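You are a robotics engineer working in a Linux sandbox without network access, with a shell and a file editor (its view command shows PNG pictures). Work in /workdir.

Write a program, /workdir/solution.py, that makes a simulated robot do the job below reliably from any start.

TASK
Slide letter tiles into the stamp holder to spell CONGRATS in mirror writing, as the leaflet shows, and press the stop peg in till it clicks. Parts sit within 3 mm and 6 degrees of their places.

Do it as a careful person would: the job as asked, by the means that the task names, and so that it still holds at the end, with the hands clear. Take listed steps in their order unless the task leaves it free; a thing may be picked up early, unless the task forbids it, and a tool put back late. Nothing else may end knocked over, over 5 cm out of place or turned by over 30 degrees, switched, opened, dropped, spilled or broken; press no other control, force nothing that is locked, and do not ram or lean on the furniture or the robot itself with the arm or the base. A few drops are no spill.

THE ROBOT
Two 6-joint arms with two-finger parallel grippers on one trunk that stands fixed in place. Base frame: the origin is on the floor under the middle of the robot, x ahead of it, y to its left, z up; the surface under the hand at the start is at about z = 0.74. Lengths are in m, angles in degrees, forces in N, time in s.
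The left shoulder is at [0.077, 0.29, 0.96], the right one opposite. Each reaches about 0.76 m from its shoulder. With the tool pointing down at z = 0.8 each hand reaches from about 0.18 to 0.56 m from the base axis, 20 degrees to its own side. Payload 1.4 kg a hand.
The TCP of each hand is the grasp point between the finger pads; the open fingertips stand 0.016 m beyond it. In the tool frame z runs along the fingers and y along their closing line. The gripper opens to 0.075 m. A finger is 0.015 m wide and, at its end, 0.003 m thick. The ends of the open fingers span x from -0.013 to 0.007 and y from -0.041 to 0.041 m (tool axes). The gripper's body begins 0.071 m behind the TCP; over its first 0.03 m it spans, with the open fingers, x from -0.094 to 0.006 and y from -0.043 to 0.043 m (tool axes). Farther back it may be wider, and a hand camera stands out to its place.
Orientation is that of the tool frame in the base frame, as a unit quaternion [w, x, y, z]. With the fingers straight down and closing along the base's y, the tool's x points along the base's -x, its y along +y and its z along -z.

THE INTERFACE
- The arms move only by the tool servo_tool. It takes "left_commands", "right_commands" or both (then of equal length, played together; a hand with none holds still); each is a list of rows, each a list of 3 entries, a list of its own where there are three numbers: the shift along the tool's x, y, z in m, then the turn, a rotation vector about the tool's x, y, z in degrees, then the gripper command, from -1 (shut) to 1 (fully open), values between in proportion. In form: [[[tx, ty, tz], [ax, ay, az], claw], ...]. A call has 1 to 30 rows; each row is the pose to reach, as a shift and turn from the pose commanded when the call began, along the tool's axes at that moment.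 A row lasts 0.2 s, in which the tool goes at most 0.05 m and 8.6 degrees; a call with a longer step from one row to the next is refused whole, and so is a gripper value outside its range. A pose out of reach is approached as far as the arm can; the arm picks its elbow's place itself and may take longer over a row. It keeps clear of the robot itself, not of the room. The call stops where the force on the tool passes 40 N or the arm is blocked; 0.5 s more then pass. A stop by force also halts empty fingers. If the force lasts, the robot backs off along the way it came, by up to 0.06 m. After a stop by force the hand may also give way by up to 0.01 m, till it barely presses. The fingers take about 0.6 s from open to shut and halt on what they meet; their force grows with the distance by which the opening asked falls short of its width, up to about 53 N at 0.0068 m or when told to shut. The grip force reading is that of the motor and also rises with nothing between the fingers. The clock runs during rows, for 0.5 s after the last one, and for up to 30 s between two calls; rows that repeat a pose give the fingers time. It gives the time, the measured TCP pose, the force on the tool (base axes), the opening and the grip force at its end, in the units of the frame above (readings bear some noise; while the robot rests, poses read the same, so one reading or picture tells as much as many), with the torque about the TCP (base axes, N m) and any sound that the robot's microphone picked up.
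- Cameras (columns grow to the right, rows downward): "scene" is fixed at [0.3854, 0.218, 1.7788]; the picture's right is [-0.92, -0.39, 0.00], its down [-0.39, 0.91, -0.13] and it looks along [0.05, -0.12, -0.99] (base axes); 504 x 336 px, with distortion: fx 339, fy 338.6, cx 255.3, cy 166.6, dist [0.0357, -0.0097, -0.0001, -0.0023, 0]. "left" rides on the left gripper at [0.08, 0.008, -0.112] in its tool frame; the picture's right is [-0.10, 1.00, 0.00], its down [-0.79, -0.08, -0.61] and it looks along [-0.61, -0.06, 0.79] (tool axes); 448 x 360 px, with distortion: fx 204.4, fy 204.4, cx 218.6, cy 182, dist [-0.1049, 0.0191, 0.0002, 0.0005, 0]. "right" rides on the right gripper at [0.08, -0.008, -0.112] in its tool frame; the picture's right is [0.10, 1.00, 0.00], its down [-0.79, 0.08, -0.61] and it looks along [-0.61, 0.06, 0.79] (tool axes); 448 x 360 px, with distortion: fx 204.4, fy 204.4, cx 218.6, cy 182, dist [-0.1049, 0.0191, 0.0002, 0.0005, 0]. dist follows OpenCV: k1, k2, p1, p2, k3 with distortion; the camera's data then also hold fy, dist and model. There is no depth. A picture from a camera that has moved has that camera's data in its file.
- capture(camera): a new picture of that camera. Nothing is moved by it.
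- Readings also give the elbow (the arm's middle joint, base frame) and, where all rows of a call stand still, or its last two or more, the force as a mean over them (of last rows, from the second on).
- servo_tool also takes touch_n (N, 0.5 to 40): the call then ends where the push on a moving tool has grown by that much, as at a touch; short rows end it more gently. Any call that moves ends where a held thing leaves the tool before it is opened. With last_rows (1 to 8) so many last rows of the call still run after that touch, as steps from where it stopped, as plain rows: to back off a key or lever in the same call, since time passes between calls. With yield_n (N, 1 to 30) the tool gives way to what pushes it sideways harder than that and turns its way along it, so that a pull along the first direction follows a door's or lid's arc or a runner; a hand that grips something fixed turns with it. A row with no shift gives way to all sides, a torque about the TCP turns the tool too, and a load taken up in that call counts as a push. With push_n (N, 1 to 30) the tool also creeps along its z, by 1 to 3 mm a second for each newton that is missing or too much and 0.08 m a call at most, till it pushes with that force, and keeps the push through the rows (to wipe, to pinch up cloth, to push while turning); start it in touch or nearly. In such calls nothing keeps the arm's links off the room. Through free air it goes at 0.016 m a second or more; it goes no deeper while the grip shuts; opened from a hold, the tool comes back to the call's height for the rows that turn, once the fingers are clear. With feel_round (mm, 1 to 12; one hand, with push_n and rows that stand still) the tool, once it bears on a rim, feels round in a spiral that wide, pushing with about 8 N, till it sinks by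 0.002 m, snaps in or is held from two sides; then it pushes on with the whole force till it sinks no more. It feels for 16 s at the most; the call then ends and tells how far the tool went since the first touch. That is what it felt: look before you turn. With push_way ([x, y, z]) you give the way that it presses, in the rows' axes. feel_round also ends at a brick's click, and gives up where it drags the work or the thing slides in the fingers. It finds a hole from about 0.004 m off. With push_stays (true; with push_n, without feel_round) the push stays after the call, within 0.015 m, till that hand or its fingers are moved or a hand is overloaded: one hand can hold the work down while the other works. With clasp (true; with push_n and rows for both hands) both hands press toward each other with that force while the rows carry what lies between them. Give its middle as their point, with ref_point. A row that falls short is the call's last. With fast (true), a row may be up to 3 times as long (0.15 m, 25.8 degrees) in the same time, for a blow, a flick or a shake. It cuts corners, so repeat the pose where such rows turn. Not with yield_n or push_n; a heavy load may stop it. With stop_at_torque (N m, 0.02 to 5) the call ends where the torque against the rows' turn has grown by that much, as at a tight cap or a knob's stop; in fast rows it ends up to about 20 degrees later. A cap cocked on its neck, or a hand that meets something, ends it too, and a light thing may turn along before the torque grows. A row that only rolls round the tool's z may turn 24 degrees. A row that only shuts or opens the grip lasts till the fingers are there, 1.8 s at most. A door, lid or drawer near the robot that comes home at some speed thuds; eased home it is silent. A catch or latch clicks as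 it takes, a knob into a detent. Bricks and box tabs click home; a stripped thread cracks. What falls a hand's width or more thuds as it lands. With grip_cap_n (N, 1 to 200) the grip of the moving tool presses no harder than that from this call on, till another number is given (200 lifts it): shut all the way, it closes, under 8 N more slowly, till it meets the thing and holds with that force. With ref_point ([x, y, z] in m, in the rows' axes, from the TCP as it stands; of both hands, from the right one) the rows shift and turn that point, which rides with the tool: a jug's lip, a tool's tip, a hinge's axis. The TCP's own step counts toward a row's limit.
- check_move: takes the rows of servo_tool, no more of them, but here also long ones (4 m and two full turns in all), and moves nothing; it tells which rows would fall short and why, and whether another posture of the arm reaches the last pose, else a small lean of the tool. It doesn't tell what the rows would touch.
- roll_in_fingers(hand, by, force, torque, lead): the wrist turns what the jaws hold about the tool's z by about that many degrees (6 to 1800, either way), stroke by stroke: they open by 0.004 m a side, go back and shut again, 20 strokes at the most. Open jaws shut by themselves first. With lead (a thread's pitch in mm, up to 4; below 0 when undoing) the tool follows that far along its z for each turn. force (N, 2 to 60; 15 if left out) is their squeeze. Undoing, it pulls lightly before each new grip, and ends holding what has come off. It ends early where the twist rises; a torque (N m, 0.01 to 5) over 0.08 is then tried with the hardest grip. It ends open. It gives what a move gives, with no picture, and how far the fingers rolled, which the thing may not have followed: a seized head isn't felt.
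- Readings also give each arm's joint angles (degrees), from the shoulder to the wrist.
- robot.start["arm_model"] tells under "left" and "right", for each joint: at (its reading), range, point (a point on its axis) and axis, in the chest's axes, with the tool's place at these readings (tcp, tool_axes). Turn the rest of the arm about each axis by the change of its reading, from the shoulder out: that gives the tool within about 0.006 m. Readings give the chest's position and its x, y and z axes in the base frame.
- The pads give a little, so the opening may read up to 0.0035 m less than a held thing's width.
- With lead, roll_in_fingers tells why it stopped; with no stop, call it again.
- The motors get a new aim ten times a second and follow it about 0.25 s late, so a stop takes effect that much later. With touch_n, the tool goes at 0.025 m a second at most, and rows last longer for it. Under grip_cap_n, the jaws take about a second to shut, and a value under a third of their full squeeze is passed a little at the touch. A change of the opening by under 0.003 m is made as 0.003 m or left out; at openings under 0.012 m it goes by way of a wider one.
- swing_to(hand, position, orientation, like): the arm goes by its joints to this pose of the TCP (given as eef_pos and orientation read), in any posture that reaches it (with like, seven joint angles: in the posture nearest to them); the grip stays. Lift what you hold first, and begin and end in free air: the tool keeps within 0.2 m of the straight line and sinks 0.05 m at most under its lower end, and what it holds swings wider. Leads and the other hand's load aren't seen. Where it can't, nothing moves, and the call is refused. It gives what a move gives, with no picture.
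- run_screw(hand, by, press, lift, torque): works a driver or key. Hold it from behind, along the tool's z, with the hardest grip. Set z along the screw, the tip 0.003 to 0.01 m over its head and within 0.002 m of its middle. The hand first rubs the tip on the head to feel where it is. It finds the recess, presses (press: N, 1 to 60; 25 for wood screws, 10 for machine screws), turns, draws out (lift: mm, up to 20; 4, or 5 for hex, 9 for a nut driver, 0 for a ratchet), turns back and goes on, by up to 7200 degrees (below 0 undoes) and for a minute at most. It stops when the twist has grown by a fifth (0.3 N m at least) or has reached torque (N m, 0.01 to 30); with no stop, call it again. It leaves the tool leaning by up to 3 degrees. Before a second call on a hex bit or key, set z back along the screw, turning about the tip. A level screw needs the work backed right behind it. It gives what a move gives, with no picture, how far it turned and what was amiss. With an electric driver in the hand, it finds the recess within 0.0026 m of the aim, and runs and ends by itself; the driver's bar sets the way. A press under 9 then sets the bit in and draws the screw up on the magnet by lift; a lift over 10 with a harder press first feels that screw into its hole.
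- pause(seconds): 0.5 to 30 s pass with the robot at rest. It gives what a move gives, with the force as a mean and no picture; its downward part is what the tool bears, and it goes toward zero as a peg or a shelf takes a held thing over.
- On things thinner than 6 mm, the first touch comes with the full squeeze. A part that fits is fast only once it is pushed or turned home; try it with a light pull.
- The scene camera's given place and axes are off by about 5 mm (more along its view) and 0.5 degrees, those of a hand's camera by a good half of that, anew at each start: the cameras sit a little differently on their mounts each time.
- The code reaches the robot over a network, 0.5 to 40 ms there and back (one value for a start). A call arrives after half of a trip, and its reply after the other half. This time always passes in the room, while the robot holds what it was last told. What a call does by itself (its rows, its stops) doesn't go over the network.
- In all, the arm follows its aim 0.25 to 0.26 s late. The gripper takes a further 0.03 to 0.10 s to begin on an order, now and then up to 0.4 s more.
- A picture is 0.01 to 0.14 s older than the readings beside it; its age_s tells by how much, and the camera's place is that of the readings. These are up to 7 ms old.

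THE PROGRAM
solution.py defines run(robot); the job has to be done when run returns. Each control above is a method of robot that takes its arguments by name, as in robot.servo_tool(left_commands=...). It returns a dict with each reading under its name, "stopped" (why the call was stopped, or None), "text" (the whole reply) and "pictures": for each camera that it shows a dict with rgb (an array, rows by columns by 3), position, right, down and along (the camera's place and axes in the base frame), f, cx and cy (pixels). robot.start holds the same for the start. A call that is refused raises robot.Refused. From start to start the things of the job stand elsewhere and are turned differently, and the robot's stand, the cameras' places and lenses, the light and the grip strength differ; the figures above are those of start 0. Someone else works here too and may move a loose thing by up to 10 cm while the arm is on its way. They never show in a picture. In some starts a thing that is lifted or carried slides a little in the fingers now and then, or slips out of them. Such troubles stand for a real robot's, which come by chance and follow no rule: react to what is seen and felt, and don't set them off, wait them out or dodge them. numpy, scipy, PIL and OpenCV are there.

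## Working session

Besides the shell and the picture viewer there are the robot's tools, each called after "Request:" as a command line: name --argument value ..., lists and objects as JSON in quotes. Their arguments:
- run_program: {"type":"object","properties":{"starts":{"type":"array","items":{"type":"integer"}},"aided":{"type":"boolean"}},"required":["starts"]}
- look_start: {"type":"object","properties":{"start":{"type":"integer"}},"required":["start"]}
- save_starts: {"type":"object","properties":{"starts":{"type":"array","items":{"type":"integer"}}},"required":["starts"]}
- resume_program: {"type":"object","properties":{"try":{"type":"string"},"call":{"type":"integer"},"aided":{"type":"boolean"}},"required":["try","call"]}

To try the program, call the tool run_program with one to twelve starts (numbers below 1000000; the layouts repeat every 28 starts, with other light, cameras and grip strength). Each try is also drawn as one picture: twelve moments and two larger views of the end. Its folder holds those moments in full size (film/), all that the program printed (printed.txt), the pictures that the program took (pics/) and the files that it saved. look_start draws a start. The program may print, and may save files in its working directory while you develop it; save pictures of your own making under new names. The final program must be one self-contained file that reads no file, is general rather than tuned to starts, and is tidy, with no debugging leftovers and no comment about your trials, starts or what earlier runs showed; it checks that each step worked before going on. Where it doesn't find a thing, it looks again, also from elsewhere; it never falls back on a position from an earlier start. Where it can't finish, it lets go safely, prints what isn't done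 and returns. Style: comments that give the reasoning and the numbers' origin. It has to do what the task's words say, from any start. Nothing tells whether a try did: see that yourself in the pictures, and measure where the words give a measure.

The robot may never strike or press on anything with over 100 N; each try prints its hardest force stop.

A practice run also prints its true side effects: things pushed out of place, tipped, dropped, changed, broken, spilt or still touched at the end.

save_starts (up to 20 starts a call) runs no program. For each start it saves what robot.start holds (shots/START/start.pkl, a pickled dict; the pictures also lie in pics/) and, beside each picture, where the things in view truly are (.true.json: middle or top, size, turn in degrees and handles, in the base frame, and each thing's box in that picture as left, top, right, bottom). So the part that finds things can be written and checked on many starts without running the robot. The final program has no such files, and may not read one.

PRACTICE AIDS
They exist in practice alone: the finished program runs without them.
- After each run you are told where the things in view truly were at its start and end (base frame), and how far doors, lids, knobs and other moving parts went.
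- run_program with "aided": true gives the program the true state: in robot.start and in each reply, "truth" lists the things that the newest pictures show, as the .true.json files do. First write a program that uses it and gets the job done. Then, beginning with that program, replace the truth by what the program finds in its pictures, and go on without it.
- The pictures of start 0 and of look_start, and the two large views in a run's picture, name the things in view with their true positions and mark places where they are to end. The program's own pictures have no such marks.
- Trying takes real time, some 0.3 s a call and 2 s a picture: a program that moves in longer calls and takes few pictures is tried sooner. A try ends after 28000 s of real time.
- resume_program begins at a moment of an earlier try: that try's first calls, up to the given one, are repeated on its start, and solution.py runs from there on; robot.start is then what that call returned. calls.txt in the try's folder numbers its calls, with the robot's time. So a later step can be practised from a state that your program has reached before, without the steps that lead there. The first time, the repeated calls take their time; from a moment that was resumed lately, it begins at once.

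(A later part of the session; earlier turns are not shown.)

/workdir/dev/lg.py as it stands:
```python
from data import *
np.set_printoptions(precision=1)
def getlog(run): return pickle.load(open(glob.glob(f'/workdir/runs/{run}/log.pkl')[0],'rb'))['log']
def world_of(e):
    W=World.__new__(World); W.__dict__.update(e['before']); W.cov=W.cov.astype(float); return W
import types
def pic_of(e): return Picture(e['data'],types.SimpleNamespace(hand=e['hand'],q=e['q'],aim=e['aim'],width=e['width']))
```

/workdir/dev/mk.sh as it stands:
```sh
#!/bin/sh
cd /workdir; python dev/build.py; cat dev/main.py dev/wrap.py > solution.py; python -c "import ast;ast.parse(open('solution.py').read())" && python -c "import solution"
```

View /workdir/runs/031_start63/film.png

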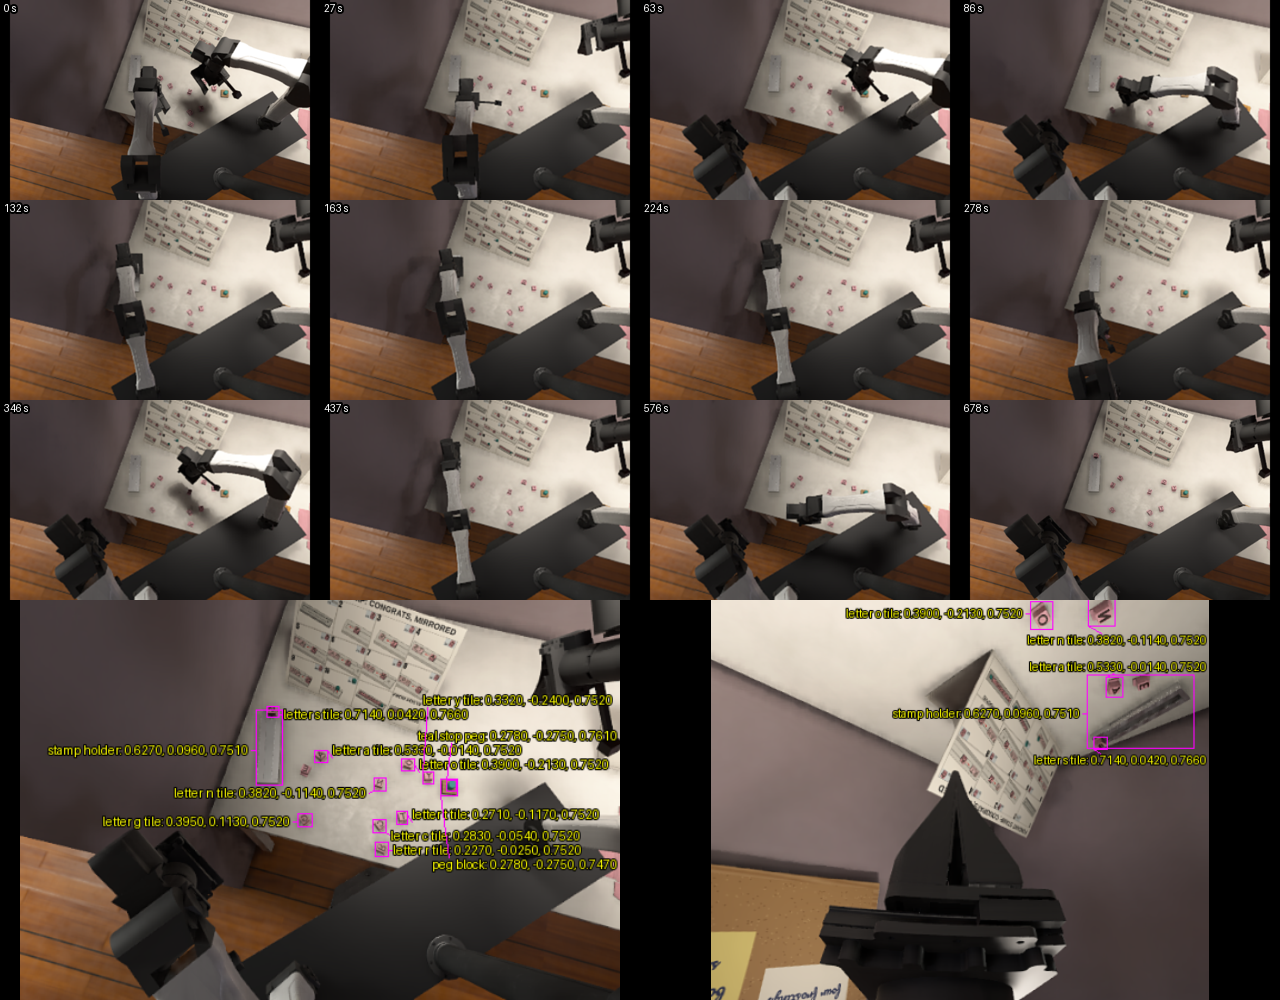

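```bash
cd /workdir; sh dev/mk.sh; rm -f trace.txt; cat dev/sm.sh; cat dev/t31.py | head -60; ls runs | grep -E "start(7|35|63)$"
```

```text
#!/bin/sh
# summary of runs: troubles with the snap before each
for r in /workdir/runs/$1*; do echo "#### ${r##*/} $(grep '^==' $r/trace.txt | sed "s/== //; s/ at call.*//; s/[][']//g" | awk '{k=substr($1,1,2); if($2!=p&&$2!=""){printf " %s:",$2;p=$2}; if(k=="ta")k="t"; if($1=="seat")k="s"; if(k=="sl")k="p"; if($1=="draw")k="H"; printf "%s,", k}' | cut -c1-330)"; grep -v '^==' $r/trace.txt | awk '/^!!/{print substr(prev,1,140) " <<" substr($0,11,40)} /^  call/{if(c++<4)print substr($0,1,150)} /Error|^cpu|^end|Refused/{if(!/^!!/)print substr($0,1,150)} /^ *[0-9]/{prev=$0; sub(/ F \[.*/,"",prev); gsub(/  +/," ",prev)}' | awk '{if(n++<16||/^cpu|^end/)print}' | sed 's/ is not where it should be/ ?/; s/ of its place//'; done
from t9 import *
np.set_printoptions(precision=0)
import multiprocessing as mp
def angles(t):
    z=t[:3,2]; return 'tilt%.0f'%np.degrees(np.arccos(-z[2]))
def one(s):
    W,T,P=true_world(s); out=[]; t0=time.time()
    h0=P.hardship(T['holder']); d=P.handier(); out.append('H%.1f'%h0)
    if d is not None: out.append(f'DRAW {(d-T["holder"])[:2,3]} H{P.hardship(d):.1f} {time.time()-t0:.0f}s'); P.vacated.extend(apply(T['holder'],HOLDER.corners)); W.put('holder',d,flat(1,1))
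    H=W.pose('holder')
    for i,n in enumerate([*WORD,'peg']):
        if n not in T: continue
        g=P.grip(n)
        if not g:
            try:
                way=P.way_in(n); h,t=P.poise(n,T[n][:3,3]+LETTER_Z*Z-4*unit(way),way); o=f'{n} drag {h[0]} {way[:2]} {angles(t)} blind{P.blind(h,np.array([t,t@BACK]),n).any()}'; P.overlook(h,W.joints(h,t),n)
                W.put(n,frame(way)@T[n],flat(1,1)); o+=' ok' if P.grip(n) else ' AGAIN'
            except Trouble as e: o=str(e)+'!!!'
            out.append(o)
        elif np.isinf(P.seating(g[0],n,g[1][None])).all(): out.append(n+' via')
        P.vacated.append(T[n][:3,3])
        if n!='peg':
            W.put(n,frame((SET_X,0,FLOOR)),flat(1,1),'holder')
            if i in (0,7):
                h,pu=P.push(n); k=np.argmin(np.abs(PUSHERS[0]-pu).sum((1,2))); y,t,l=combinations(range(0, 360, 15), range(-30, 46, 15), range(-30, 31, 15))[:,k]
            W.put(n,frame((PLACES[n],0,FLOOR)),flat(1,1),'holder')
            if i in (0,7):
                q=W.joints(h,raised(W.pose(n)@pu,35)); spot=W.pose(n)[:3,3]+PINCH; t1=time.time(); tl=P.overlook(h,q,n); ray=(tl@W.lens(h))[:3,3]-spot
                0 if PUSHERS[1][k]<1.2 else out.append(f'{n} push {h[0]} {y:.0f},{t:.0f},{l:.0f} c{PUSHERS[1][k]:.1f} look el{np.degrees(np.arcsin(unit(ray)[2])):.0f} d{norm(ray):.0f} dq{norm(W.joints(h,tl)-q):.0f}')
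        elif g:
            c=P.seating(g[0],n,g[1][None])[:,0]; t=P.seats(n)[c.argmin()]@g[1]
            out.append('peg %s %s yaw %.0f tilt %.0f cost %.1f gap %.1f %.0fs'%(g[0][0],'',heading(t@turn(Y,180)),np.degrees(np.arcsin((t@turn(Y,180))[2,0])),c.min(),P.clearance((H@t)[None],22,skip=['peg','holder'])[0],time.time()-t0))
    if d is not None: out.append('back '+str([bool(P.haul(frame(k*unit((d-T['holder'])[:3,3]))@T['holder'])) for k in (0,15,30)]))
    return f'{s} '+' | '.join(out)
with mp.Pool(4) as p:
    for o in p.map(one,[int(a) for a in sys.argv[1:]] or range(28)): print(o)
012_start7
019_start7
021_start7
022_start7
025_start7
027_start7
031_start63
```

Request:
run_program --starts '[63,55]' --aided true

```text
start 63: the program ran to its end; ended at 394 s after 227 calls; force stops 0; side effects: none; picture: runs/032_start63/film.png
truly, at the start (base frame, m): stamp holder middle [0.627, 0.096, 0.751], turned -31.0 degrees; letter s tile middle [0.464, -0.039, 0.752], turned -97.0 degrees; letter t tile middle [0.271, -0.117, 0.752], turned -110.0 degrees; letter a tile middle [0.533, -0.014, 0.752], turned -72.0 degrees; letter r tile middle [0.227, -0.025, 0.752], turned 124.0 degrees; letter g tile middle [0.395, 0.113, 0.752], turned -82.0 degrees; letter n tile middle [0.382, -0.114, 0.752], turned -140.0 degrees; letter o tile middle [0.39, -0.213, 0.752], turned 130.0 degrees; letter c tile middle [0.283, -0.054, 0.752], turned -84.0 degrees; teal stop peg middle [0.278, -0.275, 0.761], turned 145.0 degrees; letter y tile middle [0.332, -0.24, 0.752], turned -119.0 degrees; peg block middle [0.278, -0.275, 0.747], turned -125.0 degrees; letter e tile middle [0.516, 0.042, 0.752], turned -144.0 degrees; stamp leaflet middle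 [0.678, -0.24, 0.873], turned -143.0 degrees
truly, at the end (base frame, m): stamp holder middle [0.584, 0.173, 0.751], turned -31.0 degrees; letter s tile middle [0.463, -0.036, 0.752], turned -95.0 degrees; letter t tile middle [0.271, -0.117, 0.752], turned -110.0 degrees; letter a tile middle [0.533, -0.014, 0.752], turned -72.0 degrees; letter r tile middle [0.227, -0.025, 0.752], turned 124.0 degrees; letter g tile middle [0.395, 0.113, 0.752], turned -82.0 degrees; letter n tile middle [0.382, -0.114, 0.752], turned -140.0 degrees; letter o tile middle [0.39, -0.213, 0.752], turned 130.0 degrees; letter c tile middle [0.283, -0.054, 0.752], turned -84.0 degrees; teal stop peg middle [0.278, -0.275, 0.761], turned 145.0 degrees; peg block middle [0.278, -0.275, 0.747], turned -125.0 degrees; letter y tile middle [0.332, -0.24, 0.752], turned -119.0 degrees
holder is not where it should be
stopped in row 4 (left hand): the arm was blocked; the commanded pose is now the measured one
stopped in row 4 (left hand): the arm was blocked; the commanded pose is now the measured one
no place was found to take S from anew
no place was found to take S from anew
no place was found to take S from anew
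no place was found to take S from anew
no place was found to take S from anew
Not put in: S, T, A, R, G, N, O, C, peg

start 55: the program ran to its end; ended at 918 s after 556 calls; force stops 0; side effects: none; picture: runs/032_start55/film.png
truly, at the start (base frame, m): stamp holder middle [0.462, 0.102, 0.751], turned -136.0 degrees; letter s tile middle [0.663, 0.1, 0.752], turned -120.0 degrees; letter t tile middle [0.309, 0.009, 0.752], turned 180.0 degrees; letter a tile middle [0.479, 0.223, 0.752], turned 174.0 degrees; letter r tile middle [0.576, 0.196, 0.752], turned -171.0 degrees; letter g tile middle [0.472, -0.006, 0.752], turned 147.0 degrees; letter n tile middle [0.35, -0.187, 0.752], turned 3.0 degrees; letter o tile middle [0.515, 0.033, 0.752], turned 102.0 degrees; letter c tile middle [0.602, 0.06, 0.752], turned 124.0 degrees; teal stop peg middle [0.384, -0.089, 0.761], turned 126.0 degrees; peg block middle [0.384, -0.089, 0.747], turned -144.0 degrees; letter y tile middle [0.438, -0.134, 0.752], turned -119.0 degrees; lemon bar middle [0.159, -0.265, 0.753], turned -139.0 degrees; red velvet bar middle [0.223, -0.329, 0.753], turned -126.0 degrees; letter e tile middle [0.622, 0.148, 0.752], turned -144.0 degrees; blondie middle [0.156, -0.389, 0.753], turned -143.0 degrees
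truly, at the end (base frame, m): stamp holder middle [0.462, 0.102, 0.751], turned -136.0 degrees; letter s tile middle [0.527, 0.165, 0.766], turned -136.0 degrees; letter t tile middle [0.511, 0.15, 0.766], turned -136.0 degrees; letter a tile middle [0.496, 0.134, 0.766], turned -135.0 degrees; letter r tile middle [0.48, 0.12, 0.766], turned -135.0 degrees; letter g tile middle [0.464, 0.104, 0.766], turned -135.0 degrees; letter n tile middle [0.449, 0.088, 0.766], turned 45.0 degrees; letter o tile middle [0.433, 0.074, 0.766], turned -135.0 degrees; letter c tile middle [0.418, 0.058, 0.766], turned -135.0 degrees; teal stop peg middle [0.401, 0.041, 0.761], turned 126.0 degrees; red velvet bar middle [0.223, -0.329, 0.753], turned -126.0 degrees; blondie middle [0.156, -0.389, 0.753], turned -143.0 degrees; lemon bar middle [0.159, -0.265, 0.753], turned -139.0 degrees
```

```bash
cd /workdir; sh dev/sm.sh 032; cut -c1-200 runs/032_start63/trace.txt | sed 's/  */ /g' | head -60; echo; grep -E "wall|draw|trouble" runs/027_start7/trace.txt runs/025_start7/trace.txt | cut -c1-170 | head -20
```

```text
#### 032_start55 su, S:t,s,p, T:t,s,p, A:t,s,p, R:t,s,p, G:t,s,p, N:t,s,p, O:t,s,p, C:t,s,p, peg:t,s,pr,
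  call 548 servo_tool ['heard: snap']
end {}
cpu 46 calls 556
#### 032_start63 su,H,re,su,H,re,H,re, S:t,s,st,re,s,st,re,s,st,re,s,st,re,s,st,re,pu,
 67 approach l holder w75.0 share 0.10 h 0.10 est [ 0. -0. 0. 0. 0. -0.] true [0. 0.] z0 yaw0 tilt0 << holder ?
  call 156 servo_tool ['stopped in row 4 (left hand): the arm was blocked; the commanded pose is now the measured one']
 146 approach l holder w74.9 share 0.91 h 0.91 est [ 0. -0. 0. 0. 0. -0.] true [0. 0.] z0 yaw0 tilt0 << stopped in row 4 (left hand): the arm w
  call 178 servo_tool ['stopped in row 4 (left hand): the arm was blocked; the commanded pose is now the measured one']
 168 approach l holder w73.9 share 0.90 h 0.90 est [0. 0. 0. 0. 0. 0.] true [0. 0.] z0 yaw0 tilt0 << stopped in row 4 (left hand): the arm w
 195 take l S w21.0 share 0.98 h 0.57 inhand [ 4.4 -0.2 25.5] true [ 6.2 -241.3] z28 yaw-64 tilt0 << no place was found to take S from anew
 200 recover l S w21.0 share 0.96 h 0.65 est [ 6.9 -243.1 58.5 -1.7 1.3 -65.7] true [ 7.5 -241.6] z59 yaw-65 tilt0 << no place was found to take S from anew
 205 recover l S w21.0 share 0.94 h 0.64 est [ 6.9 -243.1 58.5 -1.7 1.4 -65.7] true [ 7.5 -241.6] z59 yaw-65 tilt0 << no place was found to take S from anew
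 210 recover l S w21.0 share 0.96 h 0.67 est [ 6.9 -243. 58.6 -1.9 1.4 -65.7] true [ 7.5 -241.6] z59 yaw-65 tilt0 << no place was found to take S from anew
 215 recover l S w20.8 share 1.00 h 0.65 est [ 9. -243.3 64.3 -1.6 1. -65.7] true [ 8.9 -242. ] z64 yaw-65 tilt1 << no place was found to take S from anew
end {'holder': [-43.0, 77.0, 0.0]}
cpu 36 calls 227
== survey [] at call 0
 wall 0 [70.7 70.7 0. ] 610.2907369779056 missing set()
== draw [] at call 60
 67 approach l holder w75.0 share 0.10 h 0.10 est [ 0. -0. 0. 0. 0. -0.] true [0. 0.] z0 yaw0 tilt0 F [-5.1 1.5 -0.2] strain [-0.3 -0.4 0.4 0.1 0.1 0.1]
!! trouble holder is not where it should be
== recover [] at call 67
 72 recover l w75.0 F [ 0.7 -0.2 0.3] strain [ 0.1 -0.3 0.3 -0.2 0.1 -0. ]
== survey [] at call 72
 wall 0 [70.7 70.7 0. ] 605.451624378169 missing set()
== draw [] at call 132
 139 approach l holder w74.9 share 0.81 h 0.81 est [ 0. 0. 0. 0. 0. -0.] true [0. 0.] z0 yaw0 tilt0 F [-2.8 0.6 0. ] strain [-0.2 0.1 -0.1 0. 0.2 0.2]
 143 approach l holder w74.9 share 0.92 h 0.92 est [0. 0. 0. 0. 0. 0.] true [0. 0.] z0 yaw0 tilt0 F [0.2 0.8 2.9] strain [-0.2 1.6 0.4 -0.8 0.2 -0.8]
 146 approach l holder w74.9 share 0.91 h 0.91 est [ 0. -0. 0. 0. 0. -0.] true [0. 0.] z0 yaw0 tilt0 F [-0.1 -0.3 1.6] strain [-0.5 1.4 0.4 -0.9 0.2 -0.6]
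 call 156 servo_tool ['stopped in row 4 (left hand): the arm was blocked; the commanded pose is now the measured one']
!! trouble stopped in row 4 (left hand): the arm was blocked; the commanded pose is now the measured one
== recover [] at call 156
 162 recover l w73.9 F [-0.6 -0.7 0.2] strain [-0.1 -0.2 -0. 0.1 -0. 0.1]
== draw [] at call 162
 165 approach l holder w73.9 share 0.87 h 0.87 est [0. 0. 0. 0. 0. 0.] true [0. 0.] z0 yaw0 tilt0 F [-3.7 0.5 -1.1] strain [-0.1 0.4 -0.8 0.7 -0. -0.2]
 168 approach l holder w73.9 share 0.90 h 0.90 est [0. 0. 0. 0. 0. 0.] true [0. 0.] z0 yaw0 tilt0 F [0.3 0.1 0.8] strain [-0.1 1.5 0.7 -1. -0.2 -0.3]
 call 178 servo_tool ['stopped in row 4 (left hand): the arm was blocked; the commanded pose is now the measured one']
!! trouble stopped in row 4 (left hand): the arm was blocked; the commanded pose is now the measured one
== recover [] at call 178
 184 recover l w73.9 F [ 1.1 0.3 -0.1] strain [-0.1 -0.2 0. 0. -0. -0.1]
== take ['S'] at call 184
 187 approach l S w53.9 share 1.00 h 0.63 est [ 6. -243.9 0. 0. 0. -65.3] true [ 6.3 -243.5] z0 yaw-66 tilt0 F [-0.3 2.1 0. ] strain [-0.3 0.1 -0.4 0.6 -0.5 -0.6]
 190 approach l S w53.9 share 1.00 h 0.56 est [ 6.1 -243.9 0. 0. 0. -65.4] true [ 6.3 -243.5] z0 yaw-66 tilt0 F [0.9 0. 1.2] strain [-0.2 1.9 0.3 -0.4 -0.8 -0.7]
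 195 take l S w21.0 share 0.98 h 0.57 inhand [ 4.4 -0.2 25.5] true [ 6.2 -241.3] z28 yaw-64 tilt0 F [ 2.6 -3.2 -1.2] strain [ 0.2 -1.7 -1.3 1. 0.5 0.3]
== seat ['S'] at call 195
== stand_down ['S'] at call 195
!! trouble no place was found to take S from anew
== recover [] at call 195
 200 recover l S w21.0 share 0.96 h 0.65 est [ 6.9 -243.1 58.5 -1.7 1.3 -65.7] true [ 7.5 -241.6] z59 yaw-65 tilt0 F [ 0.6 -0.7 -0.7] strain [-0. -0.2 0.1 -0. 0. -0. ]
== seat ['S'] at call 200
== stand_down ['S'] at call 200
!! trouble no place was found to take S from anew
== recover [] at call 200
 205 recover l S w21.0 share 0.94 h 0.64 est [ 6.9 -243.1 58.5 -1.7 1.4 -65.7] true [ 7.5 -241.6] z59 yaw-65 tilt0 F [ 1.7 -1.5 0.2] strain [ 0. -0. 0.1 -0. 0. -0. ]
== seat ['S'] at call 205
== stand_down ['S'] at call 205
!! trouble no place was found to take S from anew
== recover [] at call 205
 210 recover l S w21.0 share 0.96 h 0.67 est [ 6.9 -243. 58.6 -1.9 1.4 -65.7] true [ 7.5 -241.6] z59 yaw-65 tilt0 F [-0.3 0.3 -0.5] strain [-0. -0.1 0.1 -0. -0.1 -0. ]
== seat ['S'] at call 210
== stand_down ['S'] at call 210
!! trouble no place was found to take S from anew
== recover [] at call 210
 215 recover l S w20.8 share 1.00 h 0.65 est [ 9. -243.3 64.3 -1.6 1. -65.7] true [ 8.9 -242. ] z64 yaw-65 tilt1 F [1.4 0.7 1. ] strain [ 0. -0.1 0.2 -0.1 -0. 0. ]
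== seat ['S'] at call 215
== stand_down ['S'] at call 215
!! trouble no place was found to take S from anew
== recover [] at call 215
 220 recover l S w20.8 share 1.00 h 0.63 est [ 9. -243.5 64. -1.5 1. -65.7] true [ 8.9 -242. ] z64 yaw-65 tilt1 F [-0.8 -0.1 0.3] strain [-0. -0. 0. 0. 0. -0.]
== put_back ['S'] at call 220
end {'holder': [-43.0, 77.0, 0.0]}
cpu 36 calls 227

runs/027_start7/trace.txt:!! trouble peg is not where it should be
runs/027_start7/trace.txt:== draw [] at call 834
runs/027_start7/trace.txt: 860 draw l  w74.8  F [-0.7 -0.1 -1.9] strain [ 0.1 -2.4 -1.2  0.8  0.  -0. ]
runs/025_start7/trace.txt:== draw [] at call 837
runs/025_start7/trace.txt:!! trouble stopped in row 3 (left hand): the force on the tool passed its limit at 41 N (the readings are from after the stop); the commanded po
runs/025_start7/trace.txt:== draw [] at call 861
runs/025_start7/trace.txt:!! trouble stopped in row 3 (left hand): the force on the tool passed its limit at 40 N (the readings are from after the stop); the commanded po
runs/025_start7/trace.txt:== draw [] at call 882
runs/025_start7/trace.txt:!! trouble stopped in row 3 (left hand): the force on the tool passed its limit at 40 N (the readings are from after the stop); the commanded po
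runs/025_start7/trace.txt:== draw [] at call 907
runs/025_start7/trace.txt:!! trouble stopped in row 3 (left hand): the arm was blocked; the commanded pose is now the measured one
runs/025_start7/trace.txt:== draw [] at call 933
runs/025_start7/trace.txt:!! trouble stopped in row 3 (left hand): the arm was blocked; the commanded pose is now the measured one
runs/025_start7/trace.txt:== draw [] at call 954
runs/025_start7/trace.txt:!! trouble stopped in row 3 (left hand): the force on the tool passed its limit at 40 N (the readings are from after the stop); the commanded po
runs/025_start7/trace.txt:== draw [] at call 976
runs/025_start7/trace.txt:1013 draw l  w75.0  F [ 1.2 -0.2 -1.8] strain [-0.  -2.2 -1.6  1.4 -0.  -0. ]
```

```bash
cd /workdir/dev; cat t9.py; cat show.py; cat t21.py; cat resume.py
```

```text
from data import *
import lay,json
from t3 import start_of
WALLS={1:617,4:754,7:609,8:661,10:665,13:657,16:765,18:715,20:829,22:669,9:666,12:623}
def true_world(s):
    W=World(start_of(f'start{s}')); T=truths(lay.truth(s).values())
    for n,p in T.items(): W.put(n,p,flat(1,1))
    P=Planner(W); P.wall=(np.array([1,1,0])/2**.5,WALLS.get(s,2000)); return W,T,P
if __name__=='__main__':
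  PU,PC=pushers()
  for s in map(int,sys.argv[1:]) if sys.argv[1:] else range(28):
    W,T,P=true_world(s); out=[]; t0=time.time()
    for i,n in enumerate([*WORD,'peg']):
        if n not in T: continue
        G,c=grips(n); pick={h:P.cost(h,T[n]@G,NARROW,[n])+c for h in SIDE}; seat={h:P.seating(h,n,G).min(0) for h in SIDE}
        d=min((pick[h]+seat[h]).min() for h in SIDE); pk=min(pick[h].min() for h in SIDE); st=min((seat[h]+c).min() for h in SIDE)
        o=n+(' %.0f'%d if np.isfinite(d) else ' via' if np.isfinite(pk) else ' FAR')+('' if np.isfinite(st) else ' NOSEAT')
        if n!='peg':
            P.vacated.append(T[n][:3,3]); W.put(n,frame((PLACES[n],0,FLOOR)),flat(1,1),'holder')
            if i in (0,7):
                pc=min((PC+np.max([P.cost(h,T['holder']@frame((x,0,FLOOR))@PU,0,[n,'holder']) for x in (SET_X+RUN_UP,PLACES[n])],0)).min() for h in SIDE); o+=' push %.1f'%pc
        out.append(o)
    print(s,' | '.join(out))
from lg import *
import cv2
# usage: show.py run n1 n2 ...   draws the sought edges of the named thing (green: found, red: missed)
def panel(e,sc=5,half=45,name=None):
    W=world_of(e); P=pic_of(e); sh=W.update(P); name=name or e['name']
    poses=W.in_camera(P,W.x); rgb=np.asarray(e['data']['rgb'],np.uint8)[...,::-1]
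    c=P.project(apply(poses[name],np.array([[0,0,10.]])))[0] if name in poses else P.size/2
    M=np.array([[-sc,0,sc*(half+c[0])],[0,-sc,sc*(half+c[1])]],float)
    raw=cv2.warpAffine(rgb,M,(2*half*sc,2*half*sc),flags=cv2.INTER_CUBIC); im=raw.copy()
    def dot(p,col,r=2):
        for u in p: cv2.circle(im,tuple(np.round(M@[*u,1]).astype(int)),r,col,-1)
    for n in poses:
        for kind,pts,sp in W.outline(P,n,poses): dot(P.project(apply(poses[n],pts)),(0,0,255) if n==name else (0,128,255),3 if n==name else 2)
        m,s=W.trace(P,n,poses,0)
        if s: dot(m[2],(0,255,0))
    cv2.putText(im,f"{e['n']} {e['where']} {name} {sh.get(name,-1):.2f}",(4,16),0,0.55,(0,255,255),1)
    return np.vstack([raw,im])
if __name__=='__main__':
    ims=[]
    for a in sys.argv[1:]:
        if '_' in a: L={e['n']:e for e in getlog(a) if e['kind']=='snap'}
        else: ims.append(panel(L[int(a)]))
    cv2.imwrite('/workdir/dev/m.png',np.hstack(ims))
from lg import *
run,a,b=sys.argv[1],int(sys.argv[2]),int(sys.argv[3])
for e in getlog(run):
    if a<=e['n']<=b and e['kind']!='snap':
        h='left' if any('left' in k for k in e['kw']) or e['kw'].get('hand')=='left' else 'right'
        r=e['reply']; q=read_joints(h,r)
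        print(e['n'],e['kind'][:5],h[0],r['time'],room(r[h+'_eef_pos']),'q',q,'F',np.array(r[h+'_contact_force']),'T',r[h+'_wrist_torque'],'w',r[h+'_grip_width'],r.get('heard',''),r['stopped'] or '')
# usage: resume.py run:name[:step] ...  -> appends saved beliefs to solution.py, prints the calls to resume from
from lg import *
import re,base64,zlib,os,subprocess
S={}
for a in sys.argv[1:]:
    run,name,*step=a.split(':'); step=step[0] if step else 'take'
    f=f'/workdir/dev/st_{run}_{name}_{step}.pkl'
    if not os.path.exists(f):
        tr=open(f'/workdir/runs/{run}/trace.txt').read()
        call=int(step) if step.isdigit() else int(re.search(rf"== {step} \['{name}'\] at call (\d+)",tr)[1])
        log=getlog(run); L=[e for e in log if e['kind']=='snap']
        i=max(i for i,e in enumerate(L) if e['n']<=call); last=L[i]; assert last['n']==call,(last['n'],call)
        w=re.findall(r"wall \S+ \[\s*(\S+)\s+(\S+)\s+\S+\s*\] (\S+)",tr[:tr.index(f'at call {call}')])[-1]
        T0={}
        for e in L: T0={**e['T'],**T0}
        W=world_of(L[i+1]); b=dict(L[i+1]['before']); b['cov']=b['cov'].astype(float)
        h0=T0['holder']; home=frame((*h0[0][:2],0),h0[1]*Z)
        st=dict(call=call,time=[e for e in log if e['kind']!='snap' and e['n']<call][-1]['reply']['time'],world=b,hand=last['hand'],aim=last['aim'],width=last['width'],
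            wall=(unit(np.array([float(w[0]),float(w[1]),0])),float(w[2])),vacated=[T0[n][0] for n in W.loaded() if n in T0]+list(apply(home,HOLDER.corners)),
            done=[n for n in WORD[:WORD.index(name)]] if name in WORD else list(WORD)+['peg']*(name=='holder'),home=home,T=T0)
        pickle.dump(st,open(f,'wb'))
    st=pickle.load(open(f,'rb')); S[a]=st; print(a,'call',st['call'],'time',st['time'])
subprocess.run(['sh','/workdir/dev/mk.sh'])
open('/workdir/solution.py','a').write(f'''
import base64 as _b, zlib as _z
_S = _pk.loads(_z.decompress(_b.b64decode({base64.b64encode(zlib.compress(pickle.dumps(S)))!r})))
_init = Job.__init__
def _init2(s, robot):
    robot.start = dict(robot.start, pictures={{h: robot.r.capture(camera=h)['pictures'][h] for h in SIDE}})
    _init(s, robot); t = robot.start['time']
    k = min(_S, key=lambda k: abs(_S[k]['time'] - t)); st = _S[k]; _say('resumed', k, t, st['time'])
    s.world.__dict__.update(st['world']); s.plan.wall = st['wall']; s.plan.vacated = list(st['vacated']); s.done = set(st['done']); s.home = st['home']
    s.holder_lost = False; robot.n = st['call']
    for h, a in s.arms.items():
        a.opening = float(min((0, NARROW, WIDE, 75), key=lambda w: abs(w - a.width))) if not s.world.held(h) else 0
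        if h == st['hand']: a.aim = st['aim']
        else: a.swing(np.array([10.0 * SIDE[h], -15, 85, 80, 0, 0])); a.parked = True
        s.snap(a)
Job.__init__ = _init2
_fin = Job.finish
Job.finish = lambda s, name: name in s.done or _fin(s, name)
''')
```

```bash
cd /workdir/dev; python t21.py 032_start63 146 180 | sed 's/  */ /g' | cut -c1-190; echo; grep -n "draw" ../runs/027_start7/trace.txt | head -3; python show.py 032_start63 67 139 146 168
```

```text
147 servo l 283.8 [532.5 199.7 26.1] q [-12. 52.3 78. 33.2 5. 19.3] F [-1.1 1.7 3.6] T [-0.36, 0.2, -0.14] w 0.0579 
148 servo l 285.1 [530.2 199.7 27. ] q [-12. 50.3 81.8 29.8 5.3 19.4] F [10.4 1.4 1.6] T [-0.11, 0.31, -0.27] w 0.0579 
149 servo l 286.5 [529.5 199.5 26.2] q [-12. 49.9 82.9 28.6 5.3 19.4] F [10.5 1.8 1.9] T [-0.12, 0.34, -0.36] w 0.0579 
150 servo l 287.8 [528.9 199.3 25.7] q [-12. 49.9 83. 28.5 5.4 19.4] F [9.2 1.7 2.2] T [-0.15, 0.22, -0.19] w 0.0579 
151 servo l 289.1 [528.6 198.8 24.9] q [-12. 50. 83.1 28.4 5.4 19.4] F [11.5 1.2 5.9] T [-0.15, 0.35, -0.23] w 0.0579 
152 servo l 290.4 [528.1 198.6 24.4] q [-12.1 49.9 83.3 28.2 5.4 19.4] F [12.3 1.9 6.5] T [-0.19, 0.36, -0.23] w 0.0579 
153 servo l 291.8 [527.7 198.4 24.1] q [-12.1 49.7 83.8 27.7 5.5 19.4] F [10.4 2.7 7. ] T [-0.19, 0.22, -0.21] w 0.0579 
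154 servo l 293.1 [525.3 198.4 22.5] q [-12.1 49.7 84.1 27.7 5.5 19.4] F [12.5 3.7 7.4] T [-0.17, 0.26, -0.31] w 0.0579 
155 servo l 294.4 [523.9 198. 22.1] q [-12.1 49.2 85.3 26.6 5.7 19.1] F [15.5 3.1 8.3] T [-0.19, 0.43, -0.36] w 0.0579 
156 servo l 296.2 [529.6 199.1 26.6] q [-11.9 48.5 85.7 25.3 5.5 18.9] F [-0.5 1. -1.7] T [-0.23, -0.04, 0.06] w 0.0579 stopped in row 4 (left hand): the arm was blocked; the commanded pose 
157 pause r 297.2 [ 299.3 -342. 385.2] q [ -9.9 -15.3 85.2 79.9 0.1 0.1] F [ 0.6 0.3 -0.4] T [0.0, 0.02, -0.01] w 0.0 
158 servo l 298.4 [529.2 199.5 26.5] q [-11.9 48.5 85.7 25.5 5.4 19. ] F [-0.6 0.3 0.3] T [0.0, -0.05, 0.0] w 0.0739 
159 servo l 300.7 [523.5 201. 64.2] q [-11.9 44.6 83. 33.6 5.4 19.1] F [-0.1 1.2 -2.2] T [0.02, -0.06, 0.01] w 0.0739 
160 swing l 301.4 [523.5 201.5 62.7] q [-11.8 44.8 83. 33.5 5.4 19. ] F [0.2 0.4 0. ] T [0.01, -0.05, -0.02] w 0.0739 
161 pause r 302.5 [ 299.3 -342. 385.3] q [ -9.9 -15.3 85.2 79.9 0.1 0.1] F [-0.1 -0.1 0.5] T [-0.03, -0.01, -0.02] w 0.0 
163 servo l 308.4 [533.6 201.1 59.6] q [-11.8 48.6 76.7 37.7 5. 19.4] F [-3.9 0.2 -0.1] T [0.02, -0.06, -0.01] w 0.0739 
164 pause r 309.4 [ 299.3 -342. 385.3] q [ -9.9 -15.3 85.2 79.9 0.1 0.1] F [-0.1 -0.1 0. ] T [-0.04, -0.01, -0.01] w 0.0 
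166 servo l 312.3 [532. 200.5 28. ] q [-11.9 52. 78. 33.6 4.9 18.9] F [1. 0.5 1.7] T [0.01, 0.06, -0.02] w 0.0739 
167 pause r 313.3 [ 299.3 -342. 385.3] q [ -9.9 -15.3 85.2 79.9 0.1 0.1] F [0.2 0.5 0.1] T [-0.04, 0.0, -0.01] w 0.0 
169 servo l 314.6 [531.5 200. 27.6] q [-11.9 52.1 78. 33.6 5.1 18.9] F [2.5 0.5 4.9] T [-0.31, 0.29, -0.2] w 0.0579 
170 servo l 315.9 [528.8 198.7 28.7] q [-12. 50. 81.9 30. 5.4 18.8] F [10.5 -0.1 1.5] T [-0.14, 0.26, -0.22] w 0.0579 
171 servo l 317.2 [528.1 198.6 28.4] q [-12. 49.8 82.5 29.5 5.5 18.8] F [7.1 1.3 0.4] T [-0.13, 0.14, -0.15] w 0.0579 
172 servo l 318.6 [527.8 198.2 27.4] q [-12.1 49.7 82.8 29.1 5.5 18.8] F [9.6 0.8 2.9] T [-0.17, 0.17, -0.12] w 0.0579 
173 servo l 319.9 [527.2 197.8 26.8] q [-12.1 49.8 82.8 29.1 5.5 18.8] F [9.9 1.3 4.9] T [-0.18, 0.24, -0.12] w 0.0579 
174 servo l 321.2 [526.8 197.5 26.3] q [-12.1 49.7 83.2 28.8 5.6 18.8] F [8.7 2.5 6.5] T [-0.25, 0.1, -0.13] w 0.0579 
175 servo l 322.6 [526.5 197.5 25.8] q [-12.1 49.6 83.4 28.6 5.6 18.8] F [12.2 2.1 7.3] T [-0.17, 0.31, -0.2] w 0.0579 
176 servo l 323.9 [524.1 197.5 24.2] q [-12.2 49.5 84.1 28.1 5.7 18.7] F [13.2 3.7 8.8] T [-0.24, 0.31, -0.22] w 0.0579 
177 servo l 325.2 [523.6 197.3 23.9] q [-12.2 49.1 85.1 27.1 5.7 18.7] F [14.7 3. 8.3] T [-0.19, 0.32, -0.17] w 0.0579 
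178 servo l 327.0 [529.8 198.8 28.4] q [-12. 48.5 85.3 25.9 5.5 18.9] F [ 0.5 0.8 -1. ] T [-0.16, 0.1, 0.05] w 0.0579 stopped in row 4 (left hand): the arm was blocked; the commanded pose is
179 pause r 328.1 [ 299.3 -342. 385.3] q [ -9.9 -15.3 85.2 79.9 0.1 0.1] F [ 0.2 0. -0.1] T [0.01, -0.02, -0.02] w 0.0 
180 servo l 329.2 [529.2 199.4 28.6] q [-11.9 48.4 85.3 26.1 5.4 18.9] F [-1.3 -0.4 1. ] T [0.02, -0.09, -0.02] w 0.0739 

23:== draw [] at call 834
27: 860 draw l  w74.8  F [-0.7 -0.1 -1.9] strain [ 0.1 -2.4 -1.2  0.8  0.  -0. ]
```

View /workdir/dev/m.png

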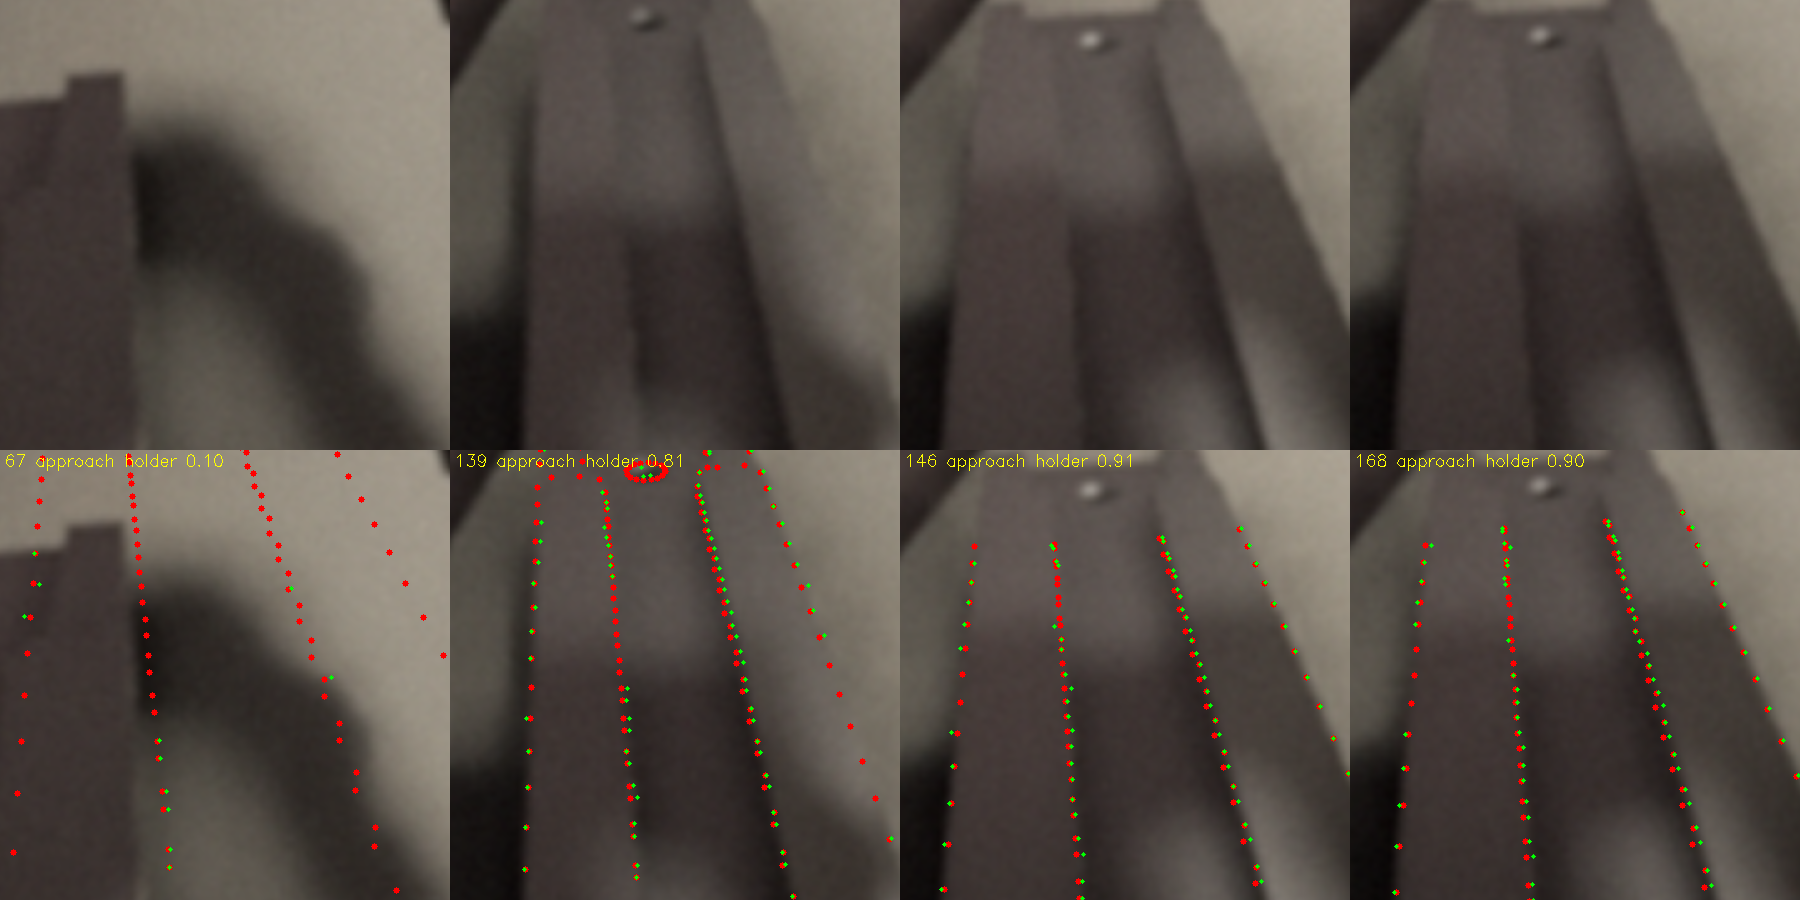

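```bash
cd /workdir/dev; grep -l "== draw" ../runs/*/trace.txt | sed 's#../runs/##; s#/trace.txt##' | tr '\n' ' '; echo; grep -H "== draw" ../runs/02[6-9]*/trace.txt ../runs/030*/trace.txt | sed 's#../runs/##; s#/trace.txt##'; python t21.py 027_start7 840 856 | sed 's/  */ /g' | cut -c1-150; cat lg.py; cat lay.py | head -30
```

```text
019_start1 019_start12 019_start18 019_start22 019_start7 019_start9 021_start1 021_start12 021_start18 021_start7 022_start22 022_start7 025_start7 027_start7 028_start50 032_start63 
027_start7:== draw [] at call 834
028_start50:== draw [] at call 61
028_start50:== draw [] at call 654
840 pause r 1329.4 [ 300.1 -342. 385. ] q [ -9.9 -15.2 85.3 79.6 0. 0.2] F [0.4 0.2 0.2] T [0.0, 0.04, 0.0] w 0.0378 
842 servo l 1331.2 [543.7 133.7 30.3] q [-17.9 46.8 91.8 9.1 6.6 12.2] F [ 1. -1.1 1.7] T [0.09, 0.04, 0.02] w 0.075 
843 pause r 1332.2 [ 300.1 -342. 385. ] q [ -9.9 -15.2 85.3 79.6 0. 0.2] F [ 0.4 -0.5 -0.1] T [0.0, 0.01, -0.01] w 0.0378 
844 pause r 1333.2 [ 300.1 -342. 385. ] q [ -9.9 -15.2 85.3 79.6 0. 0.2] F [0.8 0.4 0.8] T [0.02, -0.03, 0.0] w 0.0378 
846 servo l 1334.6 [543.3 133.5 29.3] q [-17.9 46.8 92.1 8.7 6.7 12. ] F [ 1.9 -0.2 3.9] T [0.15, 0.22, -0.21] w 0.058 
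847 servo l 1335.9 [544.4 130.3 35.1] q [-18.2 47.1 89.5 12.2 6.7 12.1] F [ -7.6 3.6 -10.4] T [0.03, -0.06, 0.06] w 0.058 
848 servo l 1337.2 [544.7 129.7 35.7] q [-18.2 47.1 89.3 12.3 6.7 12.1] F [ -7.7 2.1 -11.2] T [0.13, 0.02, 0.03] w 0.058 
849 servo l 1338.6 [546.8 127.5 37.8] q [-18.4 47.2 88.9 12.3 6.8 12.1] F [ -8.2 2.4 -11.9] T [0.19, 0.15, -0.01] w 0.058 
850 servo l 1339.9 [555.3 121.9 44.9] q [-18.7 47.4 87.2 12.2 6.7 12.1] F [ -7.9 2.8 -12.6] T [0.2, 0.14, 0.01] w 0.058 
851 servo l 1341.2 [567.2 116.6 45.1] q [-18.8 49.5 83.4 13.2 6.7 12.1] F [ -8.5 3.1 -13.2] T [0.15, 0.1, -0.01] w 0.058 
852 servo l 1342.6 [578.5 110.3 45.4] q [-19. 52.2 78.2 15.7 6.7 12. ] F [ -8.6 3.5 -13.2] T [0.15, 0.13, 0.02] w 0.058 
853 servo l 1343.9 [589.4 104.7 44.6] q [-19.2 55. 72.8 18.4 6.7 12. ] F [ -9.3 2.8 -13.2] T [0.17, 0.1, -0.04] w 0.058 
854 servo l 1345.3 [598.7 99.7 44.4] q [-19.4 57.7 67.5 21.2 6.7 12. ] F [-10.1 2.9 -13.4] T [0.15, 0.11, -0.08] w 0.058 
855 servo l 1346.7 [608.2 94. 44.8] q [-19.6 60.6 61.9 24. 6.7 12. ] F [-10. 4.2 -12.9] T [0.12, 0.1, -0.04] w 0.058 
856 servo l 1348.6 [603.1 96.8 32.3] q [-19.5 61.8 61.9 24.5 6.7 12. ] F [ 3.7 -1.9 -1.7] T [0.17, -0.18, 0.11] w 0.058 
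from data import *
np.set_printoptions(precision=1)
def getlog(run): return pickle.load(open(glob.glob(f'/workdir/runs/{run}/log.pkl')[0],'rb'))['log']
def world_of(e):
    W=World.__new__(World); W.__dict__.update(e['before']); W.cov=W.cov.astype(float); return W
import types
def pic_of(e): return Picture(e['data'],types.SimpleNamespace(hand=e['hand'],q=e['q'],aim=e['aim'],width=e['width']))
import pickle,json,numpy as np
def truth(s):
    T={}
    for ss in (s,s+28):
      for c in ('scene','left','right'):
        try:
            for t in json.load(open(f'/workdir/shots/{ss}/pics/000_{c}.true.json'))['things']: T.setdefault(t['name'],t)
        except FileNotFoundError: pass
    return T
if __name__=='__main__':
  B={'L':np.array([.06,.3]),'R':np.array([.06,-.3])}
  for s in range(28):
    T=truth(s); h=T['stamp holder']; c=np.array(h['centre'][:2]); a=np.radians(h['yaw']); u=np.array([np.cos(a),np.sin(a)])
    def rr(p): return '/'.join('%.0f'%(100*np.linalg.norm(p-B[k])) for k in 'LR')
    def ang(p): return '/'.join('%.0f'%((np.degrees(a-np.arctan2(*(p-B[k])[::-1]))+180)%360-180) for k in 'LR')
    bay=c+u*.09
    print(s,'bay',rr(bay),'ang',ang(bay),'end',rr(c-u*.09),'|',' '.join(l+' '+rr(np.array(T[f'letter {l} tile']['centre'][:2])) for l in 'stargnoc' if f'letter {l} tile' in T),'peg',rr(np.array(T['teal stop peg']['centre'][:2])))
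  d=pickle.load(open('shots/0/start.pkl','rb'))
  for s in (0,1,2,8):
    d=pickle.load(open(f'shots/{s}/start.pkl','rb'))
    for k in ('left','right'):
        m=d['arm_model'][k]; P=np.array(m['point']); A=np.array(m['axis']); X=np.array(m['tool_axes']); t=np.array(m['tcp'])
        print(k,m['at'],np.linalg.norm(np.diff(P,axis=0),axis=1).round(4),(X@(P[6]-t)).round(4),(X@(P[5]-t)).round(4),(X@(P[4]-t)).round(4), (np.array(d[k+'_eef_pos'])-t-d['chest position']).round(4))
  T=truth(8); print(T['stamp leaflet'])
  # nearest neighbours
  for s in range(28):
    T=truth(s); h=T['stamp holder']; c=np.array(h['centre'][:2]); a=np.radians(h['yaw']); R=np.array([[np.cos(a),np.sin(a)],[-np.sin(a),np.cos(a)]])
    P={n:np.array(t['centre'][:2]) for n,t in T.items() if 'tile' in n or 'block' in n}
    dd=sorted((round(np.linalg.norm(P[a]-P[b]),3),a[7],b[7]) for a in P for b in P if a<b)[:2]
    dh=sorted((round(float(np.linalg.norm(np.maximum(np.abs(R@(P[n]-c))-[.111,.029],0))),3),n[7]) for n in P)[:2]
```

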